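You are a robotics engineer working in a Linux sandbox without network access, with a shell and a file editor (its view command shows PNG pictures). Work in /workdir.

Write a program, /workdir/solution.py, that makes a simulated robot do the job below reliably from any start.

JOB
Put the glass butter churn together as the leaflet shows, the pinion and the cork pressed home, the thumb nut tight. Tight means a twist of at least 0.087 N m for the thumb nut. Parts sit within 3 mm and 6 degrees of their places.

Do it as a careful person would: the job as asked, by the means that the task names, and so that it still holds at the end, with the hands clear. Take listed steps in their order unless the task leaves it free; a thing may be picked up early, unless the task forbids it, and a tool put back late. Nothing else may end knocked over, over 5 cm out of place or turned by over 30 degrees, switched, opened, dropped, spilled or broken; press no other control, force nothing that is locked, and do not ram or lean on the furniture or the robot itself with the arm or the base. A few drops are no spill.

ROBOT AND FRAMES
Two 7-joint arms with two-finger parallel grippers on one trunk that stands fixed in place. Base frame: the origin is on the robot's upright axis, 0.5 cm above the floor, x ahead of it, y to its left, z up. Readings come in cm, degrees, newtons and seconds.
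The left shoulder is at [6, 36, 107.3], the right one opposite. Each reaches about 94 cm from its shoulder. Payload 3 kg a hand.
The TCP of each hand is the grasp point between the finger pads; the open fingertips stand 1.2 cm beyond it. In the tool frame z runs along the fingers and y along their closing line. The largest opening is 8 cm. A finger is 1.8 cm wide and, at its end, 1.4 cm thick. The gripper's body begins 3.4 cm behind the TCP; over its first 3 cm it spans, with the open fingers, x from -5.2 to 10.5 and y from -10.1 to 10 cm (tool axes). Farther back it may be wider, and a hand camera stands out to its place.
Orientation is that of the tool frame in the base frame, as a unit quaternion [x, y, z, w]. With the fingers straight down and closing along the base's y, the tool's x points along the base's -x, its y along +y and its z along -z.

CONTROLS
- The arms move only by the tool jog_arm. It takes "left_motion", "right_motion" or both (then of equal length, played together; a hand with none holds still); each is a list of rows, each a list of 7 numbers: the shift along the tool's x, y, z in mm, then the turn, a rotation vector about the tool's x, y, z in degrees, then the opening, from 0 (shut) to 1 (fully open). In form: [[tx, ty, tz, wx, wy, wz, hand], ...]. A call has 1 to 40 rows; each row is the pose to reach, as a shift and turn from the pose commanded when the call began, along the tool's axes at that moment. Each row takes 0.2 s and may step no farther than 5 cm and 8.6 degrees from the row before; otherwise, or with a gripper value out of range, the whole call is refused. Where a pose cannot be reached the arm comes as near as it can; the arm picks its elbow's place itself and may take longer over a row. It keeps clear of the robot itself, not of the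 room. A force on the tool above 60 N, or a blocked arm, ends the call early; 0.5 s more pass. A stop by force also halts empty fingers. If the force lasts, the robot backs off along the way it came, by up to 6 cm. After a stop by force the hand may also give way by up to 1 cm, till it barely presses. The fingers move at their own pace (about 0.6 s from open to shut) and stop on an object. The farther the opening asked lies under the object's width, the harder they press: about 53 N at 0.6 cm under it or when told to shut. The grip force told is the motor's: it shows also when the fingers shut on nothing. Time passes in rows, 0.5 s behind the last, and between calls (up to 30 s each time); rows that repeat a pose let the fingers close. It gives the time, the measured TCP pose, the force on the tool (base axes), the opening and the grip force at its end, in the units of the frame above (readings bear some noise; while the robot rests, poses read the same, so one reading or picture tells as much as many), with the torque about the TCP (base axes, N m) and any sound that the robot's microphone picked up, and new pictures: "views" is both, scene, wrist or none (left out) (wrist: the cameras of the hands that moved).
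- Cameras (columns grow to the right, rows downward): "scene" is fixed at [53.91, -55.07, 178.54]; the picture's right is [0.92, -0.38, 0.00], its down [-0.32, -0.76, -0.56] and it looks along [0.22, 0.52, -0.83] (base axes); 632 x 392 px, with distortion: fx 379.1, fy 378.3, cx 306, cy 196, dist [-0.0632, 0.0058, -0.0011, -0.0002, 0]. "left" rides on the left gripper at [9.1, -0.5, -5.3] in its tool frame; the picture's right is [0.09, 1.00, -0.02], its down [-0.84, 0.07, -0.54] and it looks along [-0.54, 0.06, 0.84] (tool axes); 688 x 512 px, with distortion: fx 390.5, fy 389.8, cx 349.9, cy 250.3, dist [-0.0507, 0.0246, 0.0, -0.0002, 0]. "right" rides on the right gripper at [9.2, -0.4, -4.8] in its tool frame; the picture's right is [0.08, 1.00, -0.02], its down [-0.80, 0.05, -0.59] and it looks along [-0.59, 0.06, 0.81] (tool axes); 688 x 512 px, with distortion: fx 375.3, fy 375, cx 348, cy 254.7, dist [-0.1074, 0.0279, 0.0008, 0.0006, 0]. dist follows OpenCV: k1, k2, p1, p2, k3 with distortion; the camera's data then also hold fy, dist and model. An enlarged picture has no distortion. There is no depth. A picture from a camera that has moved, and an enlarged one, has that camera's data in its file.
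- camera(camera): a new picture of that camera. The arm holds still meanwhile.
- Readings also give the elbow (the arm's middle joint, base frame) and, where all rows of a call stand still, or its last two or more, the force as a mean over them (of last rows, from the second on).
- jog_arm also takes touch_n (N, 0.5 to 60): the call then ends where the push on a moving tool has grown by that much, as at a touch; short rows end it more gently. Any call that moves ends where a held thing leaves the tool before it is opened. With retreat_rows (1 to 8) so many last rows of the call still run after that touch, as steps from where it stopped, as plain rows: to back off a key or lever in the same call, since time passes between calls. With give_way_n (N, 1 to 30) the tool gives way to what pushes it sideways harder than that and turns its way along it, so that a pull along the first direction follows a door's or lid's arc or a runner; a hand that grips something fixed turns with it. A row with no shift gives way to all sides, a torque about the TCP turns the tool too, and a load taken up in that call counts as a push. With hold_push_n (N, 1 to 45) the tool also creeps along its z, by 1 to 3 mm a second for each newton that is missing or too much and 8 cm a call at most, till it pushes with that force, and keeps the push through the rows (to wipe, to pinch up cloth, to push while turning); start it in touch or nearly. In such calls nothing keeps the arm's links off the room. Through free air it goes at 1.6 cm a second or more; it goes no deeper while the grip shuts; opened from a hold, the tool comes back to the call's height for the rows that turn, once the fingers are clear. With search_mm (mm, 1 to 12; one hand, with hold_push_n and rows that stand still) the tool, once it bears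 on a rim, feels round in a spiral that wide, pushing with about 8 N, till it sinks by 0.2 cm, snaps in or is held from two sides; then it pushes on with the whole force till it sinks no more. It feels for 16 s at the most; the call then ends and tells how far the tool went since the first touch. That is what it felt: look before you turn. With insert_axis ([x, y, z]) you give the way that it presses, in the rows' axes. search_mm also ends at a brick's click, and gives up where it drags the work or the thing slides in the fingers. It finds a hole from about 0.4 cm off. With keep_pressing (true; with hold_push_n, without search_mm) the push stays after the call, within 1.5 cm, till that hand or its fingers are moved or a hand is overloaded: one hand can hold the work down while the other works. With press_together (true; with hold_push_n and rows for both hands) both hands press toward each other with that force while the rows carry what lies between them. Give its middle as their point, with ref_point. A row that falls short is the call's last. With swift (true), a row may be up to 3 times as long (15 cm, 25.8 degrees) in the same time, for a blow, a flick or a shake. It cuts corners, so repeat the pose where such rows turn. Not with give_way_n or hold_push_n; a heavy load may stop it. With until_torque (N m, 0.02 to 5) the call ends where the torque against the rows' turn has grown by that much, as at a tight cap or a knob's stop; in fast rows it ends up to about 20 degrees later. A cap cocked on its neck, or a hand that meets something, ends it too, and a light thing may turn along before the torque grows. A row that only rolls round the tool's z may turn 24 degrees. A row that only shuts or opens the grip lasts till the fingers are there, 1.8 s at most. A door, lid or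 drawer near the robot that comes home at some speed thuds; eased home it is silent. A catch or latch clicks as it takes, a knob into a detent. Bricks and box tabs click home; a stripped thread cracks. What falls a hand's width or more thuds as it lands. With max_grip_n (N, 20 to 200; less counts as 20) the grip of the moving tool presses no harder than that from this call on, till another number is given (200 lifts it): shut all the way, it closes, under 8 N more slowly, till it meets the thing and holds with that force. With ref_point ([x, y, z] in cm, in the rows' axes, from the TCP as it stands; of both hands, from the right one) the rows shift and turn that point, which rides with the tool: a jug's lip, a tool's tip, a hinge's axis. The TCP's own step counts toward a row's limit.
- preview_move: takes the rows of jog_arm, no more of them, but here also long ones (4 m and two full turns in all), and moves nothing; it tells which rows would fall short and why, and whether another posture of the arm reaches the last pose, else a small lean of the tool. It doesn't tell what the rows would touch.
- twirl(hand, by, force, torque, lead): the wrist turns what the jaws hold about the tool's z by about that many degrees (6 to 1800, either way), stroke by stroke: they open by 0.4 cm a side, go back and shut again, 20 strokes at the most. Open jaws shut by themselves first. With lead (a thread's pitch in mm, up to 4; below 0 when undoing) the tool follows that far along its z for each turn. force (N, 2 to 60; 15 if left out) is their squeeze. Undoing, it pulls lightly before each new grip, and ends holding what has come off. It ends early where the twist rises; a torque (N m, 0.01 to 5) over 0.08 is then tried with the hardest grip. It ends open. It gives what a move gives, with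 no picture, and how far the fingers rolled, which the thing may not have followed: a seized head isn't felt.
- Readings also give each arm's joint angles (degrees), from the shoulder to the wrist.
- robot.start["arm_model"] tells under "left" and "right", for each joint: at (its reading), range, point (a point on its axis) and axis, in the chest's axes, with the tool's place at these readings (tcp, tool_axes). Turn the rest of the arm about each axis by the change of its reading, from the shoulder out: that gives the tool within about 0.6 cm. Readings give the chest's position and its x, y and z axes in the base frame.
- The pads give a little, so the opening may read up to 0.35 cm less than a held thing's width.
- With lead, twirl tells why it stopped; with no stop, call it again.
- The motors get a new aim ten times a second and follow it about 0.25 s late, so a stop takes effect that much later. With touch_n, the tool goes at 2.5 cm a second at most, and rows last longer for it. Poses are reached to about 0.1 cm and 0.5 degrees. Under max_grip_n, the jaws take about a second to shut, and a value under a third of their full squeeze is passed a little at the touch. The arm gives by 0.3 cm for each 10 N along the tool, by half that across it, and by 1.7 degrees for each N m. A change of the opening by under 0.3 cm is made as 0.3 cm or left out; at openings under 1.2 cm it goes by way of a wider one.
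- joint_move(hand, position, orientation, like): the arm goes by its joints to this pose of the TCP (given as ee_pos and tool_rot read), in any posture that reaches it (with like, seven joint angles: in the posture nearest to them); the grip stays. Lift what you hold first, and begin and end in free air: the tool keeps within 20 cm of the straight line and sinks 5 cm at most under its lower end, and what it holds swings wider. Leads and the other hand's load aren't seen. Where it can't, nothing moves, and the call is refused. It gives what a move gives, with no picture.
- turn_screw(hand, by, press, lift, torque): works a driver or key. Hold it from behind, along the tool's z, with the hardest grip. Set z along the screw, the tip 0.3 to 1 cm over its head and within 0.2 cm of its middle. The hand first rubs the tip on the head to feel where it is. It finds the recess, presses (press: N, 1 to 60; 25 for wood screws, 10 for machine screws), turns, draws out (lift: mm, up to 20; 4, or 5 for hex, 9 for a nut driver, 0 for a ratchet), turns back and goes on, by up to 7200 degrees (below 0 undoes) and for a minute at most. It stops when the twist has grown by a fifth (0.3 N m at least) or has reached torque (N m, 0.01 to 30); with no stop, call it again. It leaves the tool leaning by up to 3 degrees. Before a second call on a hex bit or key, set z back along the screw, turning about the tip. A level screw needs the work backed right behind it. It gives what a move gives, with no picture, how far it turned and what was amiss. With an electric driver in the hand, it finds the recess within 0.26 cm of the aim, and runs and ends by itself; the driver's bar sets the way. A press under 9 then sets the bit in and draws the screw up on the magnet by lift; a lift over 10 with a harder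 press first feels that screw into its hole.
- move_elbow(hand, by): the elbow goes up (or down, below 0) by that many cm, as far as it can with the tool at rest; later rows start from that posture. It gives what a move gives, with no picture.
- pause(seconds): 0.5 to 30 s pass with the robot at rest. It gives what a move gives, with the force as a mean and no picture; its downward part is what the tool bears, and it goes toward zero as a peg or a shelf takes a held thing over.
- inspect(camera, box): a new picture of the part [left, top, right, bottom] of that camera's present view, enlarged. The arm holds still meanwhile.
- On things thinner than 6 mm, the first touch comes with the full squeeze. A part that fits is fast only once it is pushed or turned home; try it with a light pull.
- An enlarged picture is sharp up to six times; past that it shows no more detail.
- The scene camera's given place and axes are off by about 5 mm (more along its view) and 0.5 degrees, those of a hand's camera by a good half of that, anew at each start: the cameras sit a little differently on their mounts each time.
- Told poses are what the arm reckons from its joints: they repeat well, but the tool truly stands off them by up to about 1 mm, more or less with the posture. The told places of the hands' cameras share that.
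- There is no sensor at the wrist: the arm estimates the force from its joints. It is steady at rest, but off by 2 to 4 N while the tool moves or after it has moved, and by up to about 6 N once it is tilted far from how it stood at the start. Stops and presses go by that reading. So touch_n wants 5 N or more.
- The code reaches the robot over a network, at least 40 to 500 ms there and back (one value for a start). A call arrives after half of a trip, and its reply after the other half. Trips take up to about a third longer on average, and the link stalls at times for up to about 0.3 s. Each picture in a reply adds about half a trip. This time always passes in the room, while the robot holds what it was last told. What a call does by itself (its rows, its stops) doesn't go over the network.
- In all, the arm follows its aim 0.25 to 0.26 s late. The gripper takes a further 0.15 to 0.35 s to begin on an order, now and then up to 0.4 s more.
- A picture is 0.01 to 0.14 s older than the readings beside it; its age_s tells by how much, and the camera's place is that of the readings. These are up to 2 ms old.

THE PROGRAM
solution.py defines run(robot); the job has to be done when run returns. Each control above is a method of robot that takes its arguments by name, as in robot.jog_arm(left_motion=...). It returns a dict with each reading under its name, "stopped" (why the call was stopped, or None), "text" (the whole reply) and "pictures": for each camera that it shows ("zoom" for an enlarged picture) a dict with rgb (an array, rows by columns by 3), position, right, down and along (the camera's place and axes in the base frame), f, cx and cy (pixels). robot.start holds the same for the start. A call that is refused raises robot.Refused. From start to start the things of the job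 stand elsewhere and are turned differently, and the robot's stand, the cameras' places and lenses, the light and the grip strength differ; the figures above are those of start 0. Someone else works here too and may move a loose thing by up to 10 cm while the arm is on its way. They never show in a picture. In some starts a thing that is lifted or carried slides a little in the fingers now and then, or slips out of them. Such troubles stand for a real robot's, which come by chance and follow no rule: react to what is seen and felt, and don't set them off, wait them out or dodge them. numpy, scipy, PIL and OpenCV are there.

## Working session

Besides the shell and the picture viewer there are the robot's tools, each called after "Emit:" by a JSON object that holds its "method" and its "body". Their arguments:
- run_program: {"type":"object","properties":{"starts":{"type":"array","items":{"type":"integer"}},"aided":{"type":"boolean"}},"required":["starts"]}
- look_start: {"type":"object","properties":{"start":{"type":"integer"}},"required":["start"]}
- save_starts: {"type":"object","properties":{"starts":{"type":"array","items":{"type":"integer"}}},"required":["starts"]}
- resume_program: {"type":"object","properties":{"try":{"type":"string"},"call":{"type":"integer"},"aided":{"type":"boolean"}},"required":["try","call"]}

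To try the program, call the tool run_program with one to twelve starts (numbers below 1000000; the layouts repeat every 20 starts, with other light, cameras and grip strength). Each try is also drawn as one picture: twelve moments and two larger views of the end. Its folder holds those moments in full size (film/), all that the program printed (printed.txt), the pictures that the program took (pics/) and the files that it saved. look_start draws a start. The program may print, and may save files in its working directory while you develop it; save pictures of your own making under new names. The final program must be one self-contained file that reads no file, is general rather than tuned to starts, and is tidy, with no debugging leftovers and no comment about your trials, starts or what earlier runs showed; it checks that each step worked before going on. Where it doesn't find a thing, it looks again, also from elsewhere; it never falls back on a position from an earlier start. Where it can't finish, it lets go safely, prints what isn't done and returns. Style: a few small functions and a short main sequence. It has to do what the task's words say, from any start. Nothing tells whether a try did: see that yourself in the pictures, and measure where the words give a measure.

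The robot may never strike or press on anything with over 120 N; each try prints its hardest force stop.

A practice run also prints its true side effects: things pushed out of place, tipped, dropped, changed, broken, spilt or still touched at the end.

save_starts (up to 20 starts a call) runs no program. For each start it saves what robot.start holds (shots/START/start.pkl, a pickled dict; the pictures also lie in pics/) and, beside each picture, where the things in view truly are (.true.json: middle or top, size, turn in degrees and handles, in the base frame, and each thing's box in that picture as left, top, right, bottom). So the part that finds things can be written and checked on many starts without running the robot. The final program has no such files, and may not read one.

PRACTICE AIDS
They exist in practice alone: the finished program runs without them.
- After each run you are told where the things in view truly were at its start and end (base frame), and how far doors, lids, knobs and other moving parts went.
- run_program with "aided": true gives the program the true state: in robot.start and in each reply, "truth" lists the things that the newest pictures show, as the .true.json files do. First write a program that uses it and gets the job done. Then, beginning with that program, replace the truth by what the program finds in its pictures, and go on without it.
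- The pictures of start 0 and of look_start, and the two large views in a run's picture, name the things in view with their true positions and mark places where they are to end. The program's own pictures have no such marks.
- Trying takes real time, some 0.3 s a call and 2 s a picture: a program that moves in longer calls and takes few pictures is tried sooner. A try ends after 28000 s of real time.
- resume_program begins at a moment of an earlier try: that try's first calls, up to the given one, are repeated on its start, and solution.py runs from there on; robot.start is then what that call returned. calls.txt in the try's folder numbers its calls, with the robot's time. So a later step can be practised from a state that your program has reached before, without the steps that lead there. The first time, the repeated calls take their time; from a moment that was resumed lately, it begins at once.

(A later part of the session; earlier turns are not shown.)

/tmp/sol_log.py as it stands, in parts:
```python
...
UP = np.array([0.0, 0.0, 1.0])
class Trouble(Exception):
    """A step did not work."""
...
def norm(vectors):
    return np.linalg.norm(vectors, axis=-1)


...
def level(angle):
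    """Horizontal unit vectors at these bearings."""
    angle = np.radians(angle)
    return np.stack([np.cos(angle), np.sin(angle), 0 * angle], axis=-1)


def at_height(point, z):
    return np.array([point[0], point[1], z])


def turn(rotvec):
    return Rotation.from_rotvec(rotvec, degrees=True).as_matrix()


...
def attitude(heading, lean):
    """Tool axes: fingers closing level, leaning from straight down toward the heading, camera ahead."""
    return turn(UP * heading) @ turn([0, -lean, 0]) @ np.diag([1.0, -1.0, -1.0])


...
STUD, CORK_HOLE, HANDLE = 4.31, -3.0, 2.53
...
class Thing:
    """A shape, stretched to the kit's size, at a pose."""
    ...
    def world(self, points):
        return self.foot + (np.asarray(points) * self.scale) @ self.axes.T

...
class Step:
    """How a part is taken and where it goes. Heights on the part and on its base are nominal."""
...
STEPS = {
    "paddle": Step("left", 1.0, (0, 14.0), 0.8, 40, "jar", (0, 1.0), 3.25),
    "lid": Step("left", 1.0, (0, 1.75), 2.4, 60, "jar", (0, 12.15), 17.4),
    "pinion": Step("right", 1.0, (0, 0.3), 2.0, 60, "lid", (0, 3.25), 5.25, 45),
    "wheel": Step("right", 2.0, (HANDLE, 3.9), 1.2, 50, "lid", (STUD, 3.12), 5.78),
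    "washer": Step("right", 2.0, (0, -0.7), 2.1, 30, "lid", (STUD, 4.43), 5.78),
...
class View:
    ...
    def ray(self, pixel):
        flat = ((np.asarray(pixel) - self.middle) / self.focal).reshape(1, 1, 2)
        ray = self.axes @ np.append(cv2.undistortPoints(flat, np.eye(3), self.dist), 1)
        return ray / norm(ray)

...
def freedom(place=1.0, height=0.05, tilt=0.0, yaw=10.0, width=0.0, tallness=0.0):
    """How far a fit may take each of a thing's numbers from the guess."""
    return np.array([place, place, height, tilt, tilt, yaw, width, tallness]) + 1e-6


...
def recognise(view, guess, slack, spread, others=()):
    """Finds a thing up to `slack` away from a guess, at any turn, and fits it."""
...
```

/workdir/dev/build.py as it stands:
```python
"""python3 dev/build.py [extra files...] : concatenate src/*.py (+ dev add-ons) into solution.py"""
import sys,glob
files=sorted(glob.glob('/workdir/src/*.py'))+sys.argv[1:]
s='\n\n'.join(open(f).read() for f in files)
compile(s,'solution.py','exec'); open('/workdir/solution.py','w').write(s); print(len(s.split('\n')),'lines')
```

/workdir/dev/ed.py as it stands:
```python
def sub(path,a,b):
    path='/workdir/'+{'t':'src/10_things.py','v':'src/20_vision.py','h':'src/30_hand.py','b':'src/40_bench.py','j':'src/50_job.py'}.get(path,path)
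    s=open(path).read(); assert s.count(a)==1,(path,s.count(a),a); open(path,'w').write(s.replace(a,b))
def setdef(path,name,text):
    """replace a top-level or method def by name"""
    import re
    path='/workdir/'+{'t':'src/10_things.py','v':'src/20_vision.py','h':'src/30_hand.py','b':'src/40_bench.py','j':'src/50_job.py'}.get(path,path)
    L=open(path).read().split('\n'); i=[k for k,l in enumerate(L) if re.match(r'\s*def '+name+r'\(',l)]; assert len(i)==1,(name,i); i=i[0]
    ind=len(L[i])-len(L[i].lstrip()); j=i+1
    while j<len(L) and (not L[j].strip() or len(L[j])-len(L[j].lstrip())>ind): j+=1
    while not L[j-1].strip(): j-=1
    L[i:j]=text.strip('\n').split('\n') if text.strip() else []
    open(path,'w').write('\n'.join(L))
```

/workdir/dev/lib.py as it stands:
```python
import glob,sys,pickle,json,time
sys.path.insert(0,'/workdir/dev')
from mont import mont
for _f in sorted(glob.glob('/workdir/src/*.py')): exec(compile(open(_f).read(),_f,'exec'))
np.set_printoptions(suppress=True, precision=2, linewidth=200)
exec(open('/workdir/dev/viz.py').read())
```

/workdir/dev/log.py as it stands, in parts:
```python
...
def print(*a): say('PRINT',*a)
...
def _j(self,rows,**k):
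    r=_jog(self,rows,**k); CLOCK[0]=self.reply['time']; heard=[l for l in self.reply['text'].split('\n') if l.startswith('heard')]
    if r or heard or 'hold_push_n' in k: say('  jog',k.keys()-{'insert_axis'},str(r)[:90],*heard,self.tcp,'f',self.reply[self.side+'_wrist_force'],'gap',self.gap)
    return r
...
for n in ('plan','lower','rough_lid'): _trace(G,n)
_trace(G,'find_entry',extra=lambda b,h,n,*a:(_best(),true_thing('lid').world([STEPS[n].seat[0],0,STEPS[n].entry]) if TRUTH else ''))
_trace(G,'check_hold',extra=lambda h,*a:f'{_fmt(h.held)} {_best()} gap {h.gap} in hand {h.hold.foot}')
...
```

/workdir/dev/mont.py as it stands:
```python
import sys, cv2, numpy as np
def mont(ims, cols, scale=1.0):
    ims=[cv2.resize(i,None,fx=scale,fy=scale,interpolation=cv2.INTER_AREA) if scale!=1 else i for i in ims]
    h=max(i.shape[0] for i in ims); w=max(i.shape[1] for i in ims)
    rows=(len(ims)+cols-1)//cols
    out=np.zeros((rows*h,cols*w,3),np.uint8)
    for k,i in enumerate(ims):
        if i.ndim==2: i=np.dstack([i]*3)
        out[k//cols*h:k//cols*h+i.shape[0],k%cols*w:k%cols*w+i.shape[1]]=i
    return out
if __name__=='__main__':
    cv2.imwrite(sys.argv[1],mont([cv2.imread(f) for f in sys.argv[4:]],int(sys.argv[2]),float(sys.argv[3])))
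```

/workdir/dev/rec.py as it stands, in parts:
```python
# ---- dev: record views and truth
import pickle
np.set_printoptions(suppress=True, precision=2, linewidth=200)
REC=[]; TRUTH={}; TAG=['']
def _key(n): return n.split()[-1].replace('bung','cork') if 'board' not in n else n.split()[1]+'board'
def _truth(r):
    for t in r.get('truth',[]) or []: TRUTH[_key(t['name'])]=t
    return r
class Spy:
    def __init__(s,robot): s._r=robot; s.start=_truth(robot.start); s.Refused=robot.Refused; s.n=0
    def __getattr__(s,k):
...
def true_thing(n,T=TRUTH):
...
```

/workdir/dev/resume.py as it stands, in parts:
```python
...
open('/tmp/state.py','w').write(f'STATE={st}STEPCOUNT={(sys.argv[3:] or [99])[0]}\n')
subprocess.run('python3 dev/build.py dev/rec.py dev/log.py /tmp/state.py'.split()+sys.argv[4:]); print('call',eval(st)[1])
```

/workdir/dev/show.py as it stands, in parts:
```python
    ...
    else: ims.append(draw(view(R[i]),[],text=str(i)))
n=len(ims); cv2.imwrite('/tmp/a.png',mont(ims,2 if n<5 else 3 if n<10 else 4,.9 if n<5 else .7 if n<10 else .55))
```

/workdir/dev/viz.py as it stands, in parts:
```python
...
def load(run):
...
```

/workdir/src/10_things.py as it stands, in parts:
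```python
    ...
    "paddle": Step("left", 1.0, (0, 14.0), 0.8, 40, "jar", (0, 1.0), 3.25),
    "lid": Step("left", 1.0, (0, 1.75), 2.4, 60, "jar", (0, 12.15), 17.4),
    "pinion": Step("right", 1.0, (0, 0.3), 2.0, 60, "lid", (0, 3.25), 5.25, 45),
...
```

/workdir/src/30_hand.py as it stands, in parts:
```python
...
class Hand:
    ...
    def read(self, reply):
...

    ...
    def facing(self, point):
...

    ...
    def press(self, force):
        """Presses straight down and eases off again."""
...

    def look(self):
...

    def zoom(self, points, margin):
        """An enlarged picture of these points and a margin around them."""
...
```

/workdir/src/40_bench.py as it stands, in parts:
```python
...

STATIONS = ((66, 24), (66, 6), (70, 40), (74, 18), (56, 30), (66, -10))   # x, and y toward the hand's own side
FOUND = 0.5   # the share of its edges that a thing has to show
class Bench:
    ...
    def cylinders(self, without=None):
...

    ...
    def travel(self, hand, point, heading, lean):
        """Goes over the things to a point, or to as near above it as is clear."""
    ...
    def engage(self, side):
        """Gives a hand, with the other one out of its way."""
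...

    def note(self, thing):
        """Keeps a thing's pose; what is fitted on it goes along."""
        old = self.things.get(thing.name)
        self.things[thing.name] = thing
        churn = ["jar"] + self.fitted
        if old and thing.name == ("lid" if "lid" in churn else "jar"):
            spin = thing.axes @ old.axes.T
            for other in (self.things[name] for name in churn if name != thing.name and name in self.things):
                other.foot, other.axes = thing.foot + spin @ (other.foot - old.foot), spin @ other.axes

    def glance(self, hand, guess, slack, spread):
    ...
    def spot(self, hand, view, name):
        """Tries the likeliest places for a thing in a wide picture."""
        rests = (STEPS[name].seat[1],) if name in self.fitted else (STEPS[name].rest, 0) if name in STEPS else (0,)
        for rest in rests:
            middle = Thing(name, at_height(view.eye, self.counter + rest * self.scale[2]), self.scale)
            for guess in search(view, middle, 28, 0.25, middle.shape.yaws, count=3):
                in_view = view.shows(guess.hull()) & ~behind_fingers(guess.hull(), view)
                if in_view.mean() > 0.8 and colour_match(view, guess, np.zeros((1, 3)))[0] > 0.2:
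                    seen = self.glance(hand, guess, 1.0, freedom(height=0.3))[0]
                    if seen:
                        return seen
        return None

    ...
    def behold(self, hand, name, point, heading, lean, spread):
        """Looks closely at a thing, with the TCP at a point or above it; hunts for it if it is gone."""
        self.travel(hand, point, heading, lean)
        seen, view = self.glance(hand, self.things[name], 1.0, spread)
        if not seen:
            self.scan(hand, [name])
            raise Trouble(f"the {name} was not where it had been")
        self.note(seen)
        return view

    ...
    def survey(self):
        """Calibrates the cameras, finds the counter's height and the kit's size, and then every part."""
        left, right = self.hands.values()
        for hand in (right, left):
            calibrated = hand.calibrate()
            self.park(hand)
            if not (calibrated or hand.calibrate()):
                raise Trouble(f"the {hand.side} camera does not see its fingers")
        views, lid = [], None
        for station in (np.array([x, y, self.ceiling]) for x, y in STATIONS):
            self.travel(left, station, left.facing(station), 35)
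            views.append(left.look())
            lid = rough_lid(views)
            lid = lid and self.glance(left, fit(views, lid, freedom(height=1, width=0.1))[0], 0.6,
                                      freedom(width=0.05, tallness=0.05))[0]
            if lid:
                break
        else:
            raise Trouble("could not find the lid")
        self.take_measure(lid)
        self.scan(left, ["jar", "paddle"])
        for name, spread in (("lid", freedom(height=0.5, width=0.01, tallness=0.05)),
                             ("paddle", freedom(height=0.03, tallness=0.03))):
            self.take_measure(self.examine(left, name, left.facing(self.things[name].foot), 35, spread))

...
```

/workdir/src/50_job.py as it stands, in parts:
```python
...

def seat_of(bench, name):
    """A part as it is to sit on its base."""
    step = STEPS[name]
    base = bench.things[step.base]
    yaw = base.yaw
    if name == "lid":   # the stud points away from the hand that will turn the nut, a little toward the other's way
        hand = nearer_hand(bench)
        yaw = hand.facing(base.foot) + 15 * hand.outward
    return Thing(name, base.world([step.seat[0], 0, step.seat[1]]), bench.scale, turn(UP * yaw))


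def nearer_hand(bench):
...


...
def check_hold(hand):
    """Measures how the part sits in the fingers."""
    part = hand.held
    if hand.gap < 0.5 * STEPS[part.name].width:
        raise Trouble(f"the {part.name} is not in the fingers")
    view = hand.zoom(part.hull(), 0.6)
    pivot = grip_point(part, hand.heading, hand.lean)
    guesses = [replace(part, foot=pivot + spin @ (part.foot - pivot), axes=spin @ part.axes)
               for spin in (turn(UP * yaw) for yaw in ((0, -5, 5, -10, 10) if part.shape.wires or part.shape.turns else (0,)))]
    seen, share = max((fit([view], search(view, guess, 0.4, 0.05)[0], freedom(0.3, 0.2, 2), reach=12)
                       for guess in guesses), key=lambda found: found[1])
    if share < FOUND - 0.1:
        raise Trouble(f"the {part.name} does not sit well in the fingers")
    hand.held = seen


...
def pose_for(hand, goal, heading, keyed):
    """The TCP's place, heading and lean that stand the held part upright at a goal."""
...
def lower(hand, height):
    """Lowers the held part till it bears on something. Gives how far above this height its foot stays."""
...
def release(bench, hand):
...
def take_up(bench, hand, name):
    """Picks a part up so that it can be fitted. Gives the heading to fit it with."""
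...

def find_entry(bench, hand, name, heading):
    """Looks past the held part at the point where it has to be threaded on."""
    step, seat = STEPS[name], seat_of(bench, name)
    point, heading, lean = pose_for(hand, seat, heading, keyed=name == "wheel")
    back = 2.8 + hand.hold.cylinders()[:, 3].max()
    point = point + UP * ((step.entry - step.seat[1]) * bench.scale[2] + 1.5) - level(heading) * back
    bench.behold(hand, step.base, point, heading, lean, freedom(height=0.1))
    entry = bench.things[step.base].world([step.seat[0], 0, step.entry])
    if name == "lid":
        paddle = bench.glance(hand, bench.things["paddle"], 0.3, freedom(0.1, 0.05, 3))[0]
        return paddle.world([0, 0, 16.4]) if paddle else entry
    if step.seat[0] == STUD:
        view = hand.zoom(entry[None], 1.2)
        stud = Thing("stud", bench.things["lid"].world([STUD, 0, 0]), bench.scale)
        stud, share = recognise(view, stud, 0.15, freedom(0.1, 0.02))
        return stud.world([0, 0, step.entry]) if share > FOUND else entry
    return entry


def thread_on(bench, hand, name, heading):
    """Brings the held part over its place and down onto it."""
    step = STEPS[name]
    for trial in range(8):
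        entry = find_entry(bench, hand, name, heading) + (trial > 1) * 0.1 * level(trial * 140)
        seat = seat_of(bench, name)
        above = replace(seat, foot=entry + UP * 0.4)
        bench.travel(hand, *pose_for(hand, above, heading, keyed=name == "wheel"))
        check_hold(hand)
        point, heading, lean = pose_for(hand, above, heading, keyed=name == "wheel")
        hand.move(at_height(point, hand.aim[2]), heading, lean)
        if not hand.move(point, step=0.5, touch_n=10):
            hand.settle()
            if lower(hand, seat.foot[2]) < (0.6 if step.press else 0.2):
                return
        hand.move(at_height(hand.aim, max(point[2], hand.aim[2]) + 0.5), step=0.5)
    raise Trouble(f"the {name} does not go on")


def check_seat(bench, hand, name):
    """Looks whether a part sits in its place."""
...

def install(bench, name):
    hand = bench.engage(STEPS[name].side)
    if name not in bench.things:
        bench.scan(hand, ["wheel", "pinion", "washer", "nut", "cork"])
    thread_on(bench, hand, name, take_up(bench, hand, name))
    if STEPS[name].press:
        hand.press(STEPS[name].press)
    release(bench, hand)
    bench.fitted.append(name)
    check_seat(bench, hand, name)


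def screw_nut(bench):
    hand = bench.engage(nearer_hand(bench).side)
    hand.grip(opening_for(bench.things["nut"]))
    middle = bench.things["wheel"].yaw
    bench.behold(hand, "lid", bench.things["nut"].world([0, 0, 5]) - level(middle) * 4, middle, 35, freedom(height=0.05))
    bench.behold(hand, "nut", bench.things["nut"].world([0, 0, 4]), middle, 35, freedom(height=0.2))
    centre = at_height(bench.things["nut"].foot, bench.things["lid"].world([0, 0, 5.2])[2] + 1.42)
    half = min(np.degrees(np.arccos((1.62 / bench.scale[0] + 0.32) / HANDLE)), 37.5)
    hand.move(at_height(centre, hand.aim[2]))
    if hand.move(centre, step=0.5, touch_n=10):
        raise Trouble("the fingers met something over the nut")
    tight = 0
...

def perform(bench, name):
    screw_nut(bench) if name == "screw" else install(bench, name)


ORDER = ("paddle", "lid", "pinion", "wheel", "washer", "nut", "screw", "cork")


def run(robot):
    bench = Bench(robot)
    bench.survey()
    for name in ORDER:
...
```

View /tmp/a.png

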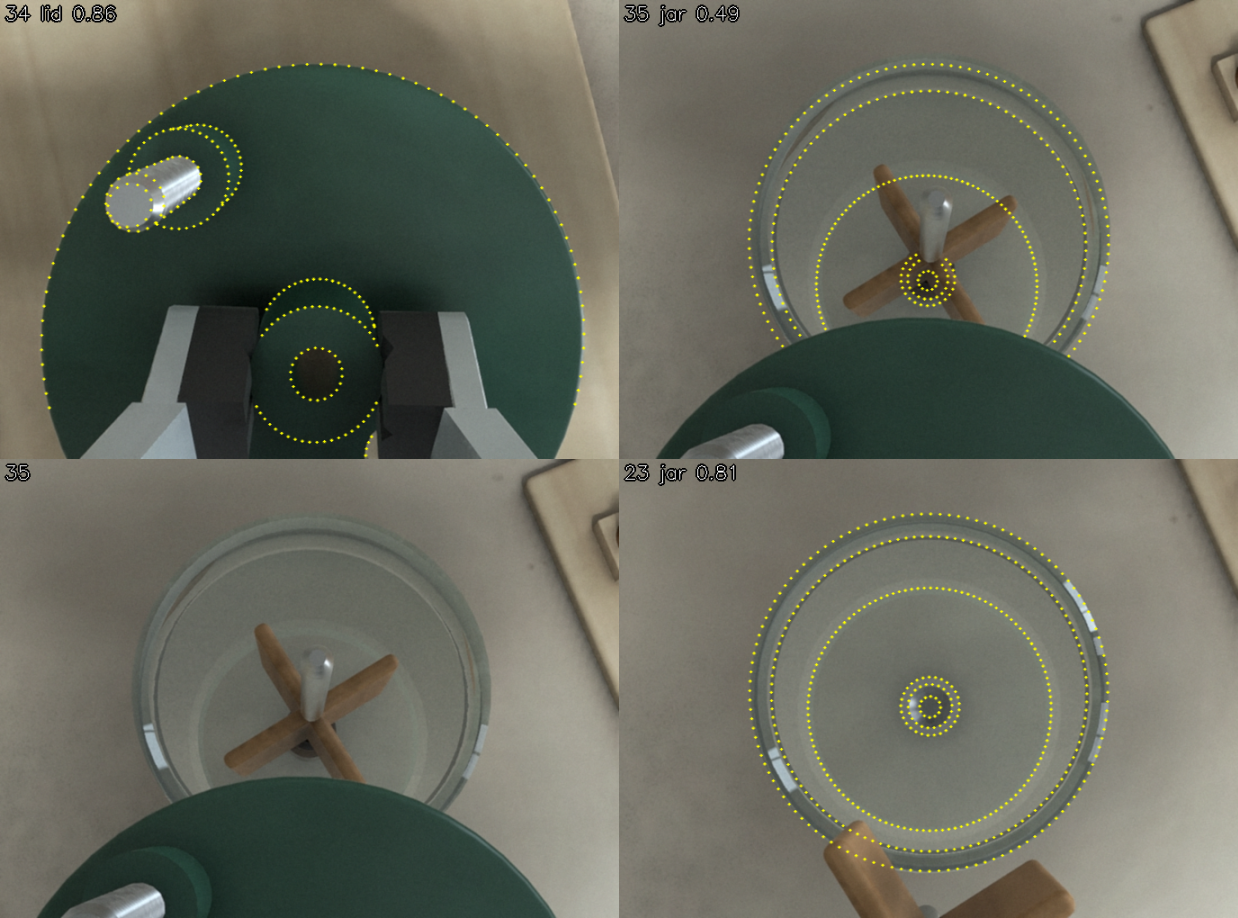

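View /tmp/b.png

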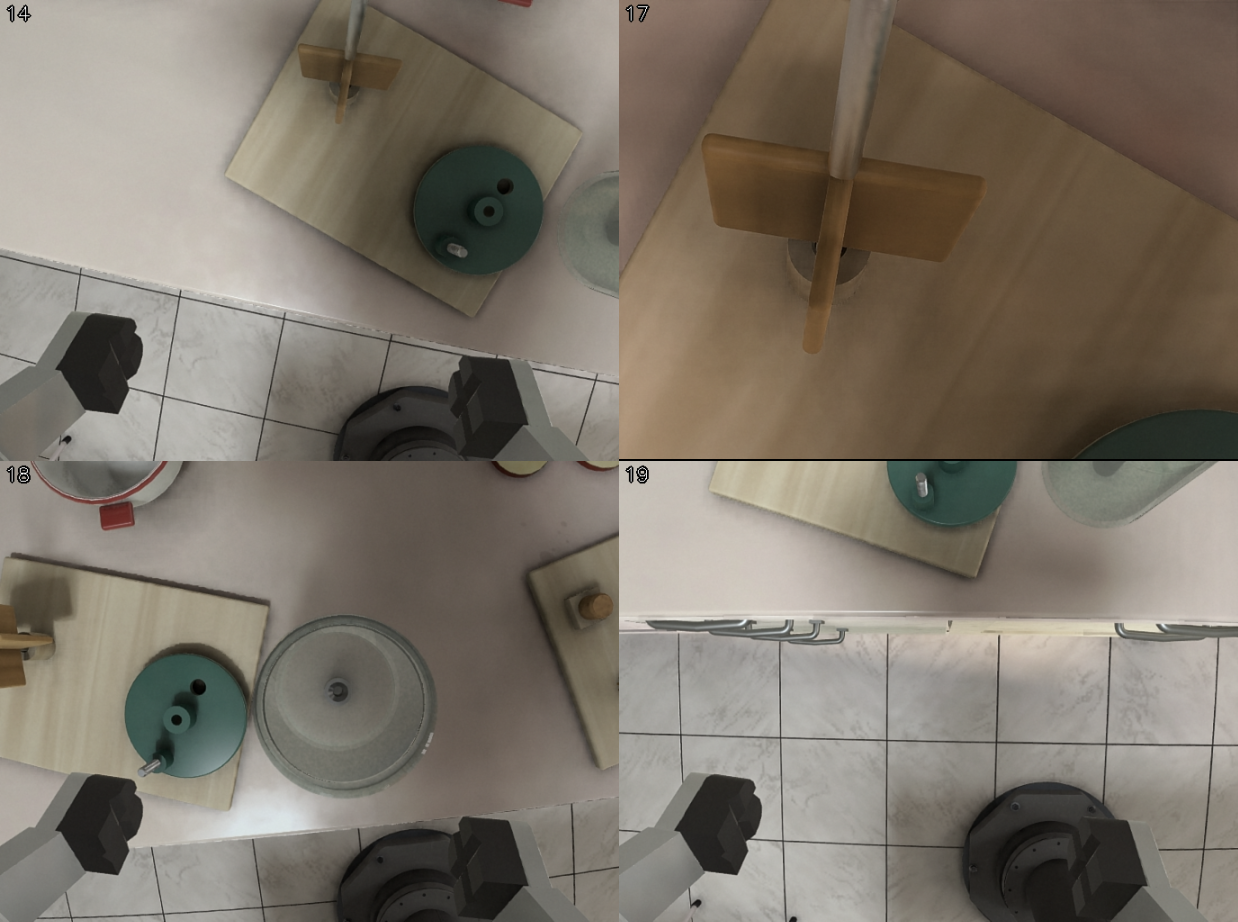

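```bash
cd /workdir && sed -n '/install  paddle/,/install  lid/p' runs/018_start40/printed.txt | grep -v glance | cut -c1-150; grep -v 'glance\|plan' runs/018_start42/printed.txt | sed 's/stopped in row/row/; s/the force on the tool changed by as much as was asked; the c*//' | head -42| cut -c1-150; python3 - <<'E'
exec(open('dev/lib.py').read())
P={}
for s in range(20):
    T={}
    for f in glob.glob(f'shots/{s}/**/*.true.json',recursive=True):
        d=json.load(open(f)); d=d if isinstance(d,list) else d.get('things',d)
        for t in d: T[t['name']]=t
    for n in T: P.setdefault(n,[]).append(T[n]['centre'][:2])
for n in P:
    if len(P[n])>=18: p=np.array(P[n]); print(n,len(p),p.min(0),np.median(p,0),p.max(0))
E
```

```text
   37 #35 > install  paddle
   37 #35  plan 0.00 35 -3.41 -28.97 
   37 #35  plan 0.00 35 -3.41 -28.97 
   37 #35  > pick   paddle -3.41 35
   43 #41   examine paddle[72.36 32.04 83.95] y29 t0.0 ERR[-0.04  0.04 -0.15] y-90 t0 
   49 #46   check_hold  paddle[72.32 32.09 86.43] y29 t0.4 ERR[-0.08  0.09 -0.17] y-90 t0 q0.68 v[22] gap 0.65 in hand [-7.74 -0.05 11.46]
   49 #46  > thread_on   paddle -28.97
   54 #50   find_entry [74.24 -1.7  86.01] ('q0.81 v[23]', array([69.7 , 22.2 , 86.96]))
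   57 #53   check_hold  paddle[74.3  -1.9  95.22] y5 t0.1 ERR[ 0.1  -0.    0.32] y-90 t1 q0.71 v[24] gap 0.65 in hand [-7.7   0.04 11.77]
   70 #63     jog {'touch_n'} stopped in row 11 (left hand): the force on the tool changed by as much as was asked; the  [73.92 -1.42 98.66] f [-2.8, 
   72 #64     jog {'touch_n'} stopped in row 4 (left hand): the force on the tool changed by as much as was asked; the c [73.91 -1.42 98.65] f [-3.2, 
   72 #64   lower 0.57 
   76 #68   find_entry [74.18 -1.63 86.03] ('q0.80 v[25]', array([69.7 , 22.2 , 86.96]))
   77 #70   check_hold  paddle[74.05 -1.53 95.01] y5 t0.6 ERR[0.05 0.07 0.21] y-90 t0 q0.77 v[26] gap 0.65 in hand [-7.96  0.04 12.04]
   92 #80     jog {'touch_n'} stopped in row 12 (left hand): the force on the tool changed by as much as was asked; the  [73.84 -1.38 98.67] f [-0.9, 
   93 #81     jog {'touch_n'} stopped in row 3 (left hand): the force on the tool changed by as much as was asked; the c [73.81 -1.37 98.67] f [-0.9, 
   93 #81   lower 0.19 
   96 #83  > check_seat   paddle
   98 #86 > install  lid
    2 #6 calibrate True (array([ 0.51,  0.07, -0.01]), 'q0.98 v[2, 3]')
   12 #11 calibrate True (array([-0.35,  0.06,  0.  ]), 'q0.97 v[5, 6]')
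   23 #14 rough_lid  
   25 #16 rough_lid lid[71.77 16.74 96.8 ] y0 t0.0 ERR[ 0.07 -0.26 -0.1 ] y3 t0 
   25 #17 take_measure  95.95 [112.36 112.36 114.8 ] true 95.8 [113.79 113.79 112.46]
   25 #17 > scan   jar paddle
   43 #29 examine lid[71.72 16.86 96.92] y-3 t0.0 ERR[ 0.02 -0.14  0.02] y0 t0 
   43 #29 take_measure  95.79 [113.16 113.16 112.76] true 95.8 [113.79 113.79 112.46]
   50 #34 examine paddle[77.59 30.31 96.92] y3 t0.0 ERR[ 0.09 -0.19  0.02] y90 t0 
   50 #34 take_measure  95.80 [113.16 113.16 111.73] true 95.8 [113.79 113.79 112.46]
   50 #34 > install  paddle
   50 #34  > pick   paddle -4.55 35
   58 #40   examine paddle[77.59 30.31 97.  ] y3 t0.0 ERR[ 0.09 -0.19  0.1 ] y90 t0 
   66 #45   check_hold  paddle[77.64 30.11 99.44] y4 t0.5 ERR[ 0.04 -0.29  0.04] y91 t0 q0.86 v[22] gap 0.86 in hand [-9.56  0.2  14.18]
   66 #45  > thread_on   paddle -31.74
   73 #49   find_entry [70.83 -4.3  99.49] ('q0.67 v[23]', array([ 71.7 ,  17.  , 100.56]))
   76 #52   check_hold  paddle[ 70.82  -4.35 111.17] y-24 t0.7 ERR[-0.08 -0.25  0.07] y90 t0 q0.79 v[24] gap 0.86 in hand [-9.51  0.24 14.14]
   96 #62     jog {'touch_n'} row 14 (left hand):  [ 70.61  -3.9  114.  ] f [0.7, -1.6, 2.4] gap 0.86
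   96 #62   lower -0.01 
   99 #64  > check_seat   paddle
  101 #68 > install  lid
  101 #68  > pick   lid -16.25 35
  111 #74   examine lid[71.72 16.87 96.92] y-3 t0.5 ERR[ 0.02 -0.13  0.02] y0 t0 
  119 #79   check_hold  lid[71.66 16.82 99.45] y-3 t0.5 ERR[-0.04 -0.18  0.05] y0 t0 q0.90 v[29] gap 2.65 in hand [-1.69 -0.01  2.9 ]
  119 #79  > thread_on   lid -1.85
  126 #84   find_entry [ 70.77  -4.13 115.37] ('q0.82 v[31]', array([ 61.5 ,  -3.9 , 136.37]))
  129 #86   check_hold  lid[ 70.77  -4.17 115.94] y12 t0.4 ERR[-0.03 -0.07  0.04] y-0 t0 q0.88 v[32] gap 2.65 in hand [-1.69 -0.04  2.96]
  147 #96     jog {'touch_n'} row 27 (left hand):  [ 70.47  -4.13 112.93] f [0.6, -2.3, 1.0] gap 2.65
  147 #96   lower -0.10 
  150 #98  > check_seat   lid
  151 #101 > install  pinion
  156 #102  > scan   wheel pinion washer nut cork
  158 #109  > pick   pinion 18.97 35
  172 #115   examine pinion[ 63.43 -16.2   96.85] y6 t0.4 ERR[ 0.03  0.   -0.05] y-29 t0 
  185 #124   check_hold  pinion[ 63.44 -16.22  99.43] y6 t0.8 ERR[ 0.04 -0.02  0.03] y-29 t0 q0.87 v[43] gap 2.07 in hand [-0.73  0.07  1.57]
  185 #124  > thread_on   pinion 26.17
  190 #128   find_entry [ 70.84  -3.99 115.38] ('q0.85 v[44]', array([ 70.8,  -4. , 115.4]))
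  193 #130   check_hold  pinion[ 70.76  -3.93 116.  ] y13 t0.5 ERR[ 0.06 -0.03  0.  ] y-29 t1 q0.84 v[45] gap 2.07 in hand [-0.74 -0.1   1.69]
  207 #140   lower -0.03 
  210 #141    jog {'hold_push_n'} None heard: snap [ 70.47  -4.34 114.6 ] f [-0.8, -1.0, 45.3] gap 2.03
  212 #142    jog {'hold_push_n'} None [ 70.53  -4.31 114.64] f [0.3, -0.4, 4.8] gap 2.03
  215 #144  > check_seat   pinion
butter churn jar 20 [ 62.2 -10.8] [70.9   1.35] [80.8 15.9]
churn paddle 20 [63.6 20.7] [72.25 37.05] [83.  54.7]
churn lid 20 [63.5  8.5] [67.4 22.7] [75.7 40.3]
crank wheel 20 [ 63.2 -38.3] [ 72.15 -23.4 ] [ 78.5 -12.3]
steel washer 20 [ 65.3 -47.9] [ 75.4  -32.15] [ 83.  -20.4]
cork bung 20 [ 67.  -28.7] [ 75.35 -13.75] [81.5 -1.1]
brass pinion 20 [ 56.5 -30.1] [ 65.5 -13.5] [73.1 -2.8]
thumb nut 20 [ 56.2 -48. ] [ 65.95 -31.35] [ 72.1 -19.7]
churn lid board 19 [63.4 13.9] [69.4 28.2] [79.1 43.4]
```

```bash
cd /workdir && python3 - <<'E'
exec(open('dev/ed.py').read())
sub('t','''"lid": Step("left", 1.0, (0, 1.75), 2.4, 60, "jar", (0, 12.15), 17.4)''','''"lid": Step("left", 1.0, (0, 1.75), 2.4, 60, "paddle", (0, 11.15), 16.4)''')
sub('b','''STATIONS = ((66, 24), (66, 6), (70, 40), (74, 18), (56, 30), (66, -10))   # x, and y toward the hand's own side''',
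'''# Places on the counter to look at: x, and y toward the hand's own side.
STATIONS = ((70, 26), (70, 8), (73, 42), (80, 24), (60, 32), (70, -8), (80, 6), (60, 12), (70, 56))''')
setdef('b','note','''
    def note(self, thing):
        """Keeps a thing's pose. If the rest of the churn hangs on it, that goes along."""
        old, churn = self.things.get(thing.name), ["jar"] + self.fitted
        self.things[thing.name] = thing
        if old and thing.name == churn[:3][-1]:
            spin = turn(UP * (thing.yaw - old.yaw))
            for other in (self.things[name] for name in churn if name != thing.name):
                other.foot, other.axes = thing.foot + spin @ (other.foot - old.foot), spin @ other.axes
''')
sub('b','in_view.mean() > 0.8','in_view.mean() > 0.6')
setdef('b','scan','''
    def overlook(self, hand, place):
        """A wide picture, from high up, with a place on the counter near its middle."""
        heading, lens = hand.facing(place), hand.lens
        to_base = attitude(heading, 40) @ lens.tool.T
        ahead = to_base @ (lens.eye - lens.tcp + 28 * lens.ray(lens.size * [0.5, 0.42]))
        self.travel(hand, at_height(place - ahead, self.ceiling), heading, 40)
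        return hand.look()

    def scan(self, hand, name):
        """Looks for a thing from one place after another, beginning where it was last seen."""
        places = [np.array([x, y * hand.outward, 0]) for x, y in STATIONS]
        if name in self.things:
            last = self.things[name].foot
            places = [last] + sorted(places, key=lambda place: norm((place - last)[:2]))
        for place in places:
            seen = self.spot(hand, self.overlook(hand, place), name)
            if seen:
                return self.note(seen)
        raise Trouble(f"could not find the {name}")
''')
E
python3 dev/show.py 018_start42 50 51 52; tail -22 runs/018_start42/printed.txt | head -0; sed -n '/install  wheel/,/END/p' runs/018_start42/printed.txt | cut -c1-160; ls runs/018_start42/film | tail -3
```

```text
  217 #147 > install  wheel
  217 #147  plan 0.00 35 6.29 25.28 
  217 #147  plan 11.25 47 46.29 -39.72 
  217 #147  > turn_round   wheel -7.97
  217 #147   plan 0.05 0 31.29 -98.71 
  217 #147   > pick   wheel 31.29 0
  225 #151    glance wheel[ 72.23 -28.71  98.05] y153 t0.2 ERR[ 0.13 -0.01 -0.05] y0 t0 v48 (wheel q0.76)
  227 #153    glance wheel[ 72.25 -28.69  98.08] y153 t0.4 ERR[ 0.15  0.01 -0.02] y0 t0 v49 (wheel q0.77)
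  227 #153    examine wheel[ 72.24 -28.7   98.07] y153 t0.6 ERR[ 0.14  0.   -0.03] y0 t0 
  238 #161    check_hold  wheel[ 72.36 -28.8  100.53] y154 t0.2 ERR[ 0.16 -0.    0.03] y-0 t0 q0.78 v[50] gap 1.36 in hand [1.6  2.55 5.43]
  238 #162 END cpu 14 pics 51
09_177s.png
10_210s.png
11_240s.pngTraceback (most recent call last):
  File "/workdir/dev/show.py", line 7, in <module>
    else: ims.append(draw(view(R[i]),[],text=str(i)))
                               ~^^^
IndexError: list index out of range
```

View /tmp/a.png

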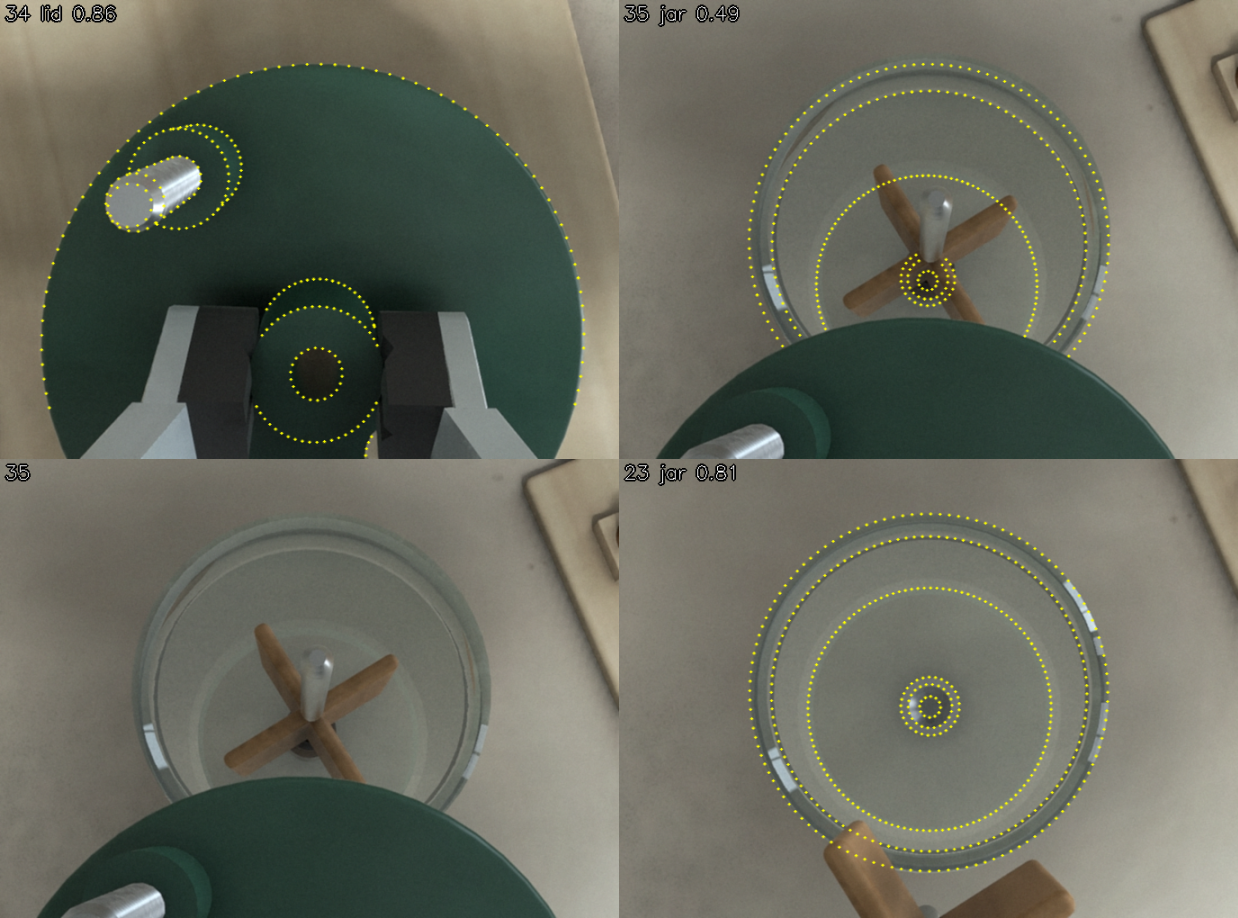

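```bash
cd /workdir && sed -i 's/2 if n<5 else 3 if n<10 else 4,.9 if n<5 else .7 if n<10 else .55/2 if n in(2,4) else 3 if n<10 else 4,.7 if n<5 else .6 if n<10 else .5/' dev/show.py && python3 dev/show.py 018_start42 48 50r
```

```text
(no output)
```

View /tmp/a.png

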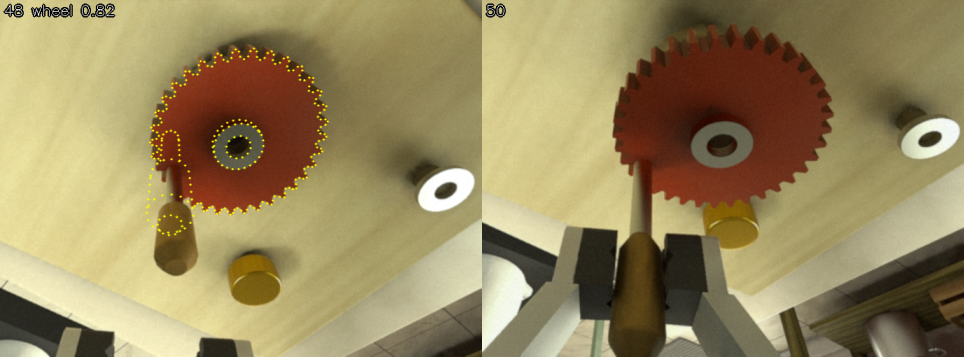

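```bash
cd /workdir && python3 - <<'E'
exec(open('dev/ed.py').read())
setdef('b','scan','''
    def scan(self, hand, name, others=()):
        """Looks for a thing, and for others on the way, from one place after another."""
        missing, places = [name, *others], [np.array([x, y * hand.outward, 0]) for x, y in STATIONS]
        if name in self.things:
            last = self.things[name].foot
            places = [last] + sorted(places, key=lambda place: norm((place - last)[:2]))
        for place in places:
            view = self.overlook(hand, place)
            for seen in filter(None, [self.spot(hand, view, wanted) for wanted in missing]):
                self.note(seen)
                missing.remove(seen.name)
            if not missing:
                return
        if name in missing:
            raise Trouble(f"could not find the {name}")
''')
sub('b','self.scan(hand, [name])','self.scan(hand, name)')
sub('b','self.scan(left, ["jar", "paddle"])','self.scan(left, "paddle", ["jar"])')
sub('b','''        for station in (np.array([x, y, self.ceiling]) for x, y in STATIONS):
            self.travel(left, station, left.facing(station), 35)
            views.append(left.look())
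''','''        for x, y in STATIONS:
            views.append(self.overlook(left, np.array([x, y, 0])))
''')
sub('j','freedom(0.3, 0.2, 2), reach=12','freedom(0.3, 0.5, 3), reach=12')
setdef('j','seat_of','''
def seat_of(bench, name):
    """A part as it is to sit on its base."""
    step = STEPS[name]
    base = bench.things[step.base]
    yaw = base.yaw
    if name == "lid":   # its stud is to point away from the hand that will turn the nut
        hand = nearer_hand(bench)
        yaw = hand.facing(base.foot) + 15 * hand.outward
    return Thing(name, base.world([step.seat[0], 0, step.seat[1]]), bench.scale, turn(UP * yaw))
''')
setdef('j','find_entry','''
def find_entry(bench, hand, name, heading):
    """Looks past the held part at the point where it has to be threaded on."""
    step, seat = STEPS[name], seat_of(bench, name)
    point, heading, lean = pose_for(hand, seat, heading, keyed=name == "wheel")
    back = 2.8 + hand.hold.cylinders()[:, 3].max()
    point = point + UP * ((step.entry - step.seat[1]) * bench.scale[2] + 1.5) - level(heading) * back
    bench.behold(hand, step.base, point, heading, lean, freedom(height=0.1, tilt=0.5 * (name == "lid")))
    entry = bench.things[step.base].world([step.seat[0], 0, step.entry])
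    if step.seat[0] == STUD:
        stud = Thing("stud", bench.things["lid"].world([STUD, 0, 0]), bench.scale)
        stud, share = recognise(hand.zoom(entry[None], 1.2), stud, 0.15, freedom(0.1, 0.02))
        return stud.world([0, 0, step.entry]) if share > FOUND else entry
    return entry
''')
sub('j','if lower(hand, seat.foot[2]) < (0.6 if step.press else 0.2):','if lower(hand, seat.foot[2]) < np.clip((entry - seat.foot)[2] / 2, 0.2, 0.6):')
setdef('j','install','''
def install(bench, name):
    hand = bench.engage(STEPS[name].side)
    unknown = [other for other in STEPS if other not in bench.things and STEPS[other].side == hand.side]
    if not hand.hold:
        if name in unknown:
            bench.scan(hand, name, unknown[1:])
        hand.bound = take_up(bench, hand, name)
    thread_on(bench, hand, name, hand.bound)
    if STEPS[name].press:
        hand.press(STEPS[name].press)
    release(bench, hand)
    bench.fitted.append(name)
    check_seat(bench, hand, name)


def recover(bench):
    """Notes what has left the fingers."""
    for hand in bench.hands.values():
        if hand.hold and hand.gap < 0.5 * STEPS[hand.hold.name].width:
            bench.things[hand.hold.name] = hand.held
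            hand.held = None
''')
setdef('j','perform','''
def perform(bench, name):
    for _ in range(4):
        try:
            return screw_nut(bench) if name == "screw" else install(bench, name)
        except Trouble as trouble:
            print(trouble)
            recover(bench)
    raise Trouble(f"gave up on the {name}")
''')
sub('dev/log.py',"true_thing('lid').world([STEPS[n].seat[0],0,STEPS[n].entry])","true_thing(STEPS[n].base).world([STEPS[n].seat[0],0,STEPS[n].entry])")
sub('dev/log.py',"str(r)[:90]","str(r).replace('the force on the tool changed by as much as was asked','touch').replace('stopped in ','').split(';')[0][:110]")
E
python3 dev/build.py dev/rec.py dev/log.py
```

```text
1109 lines
```

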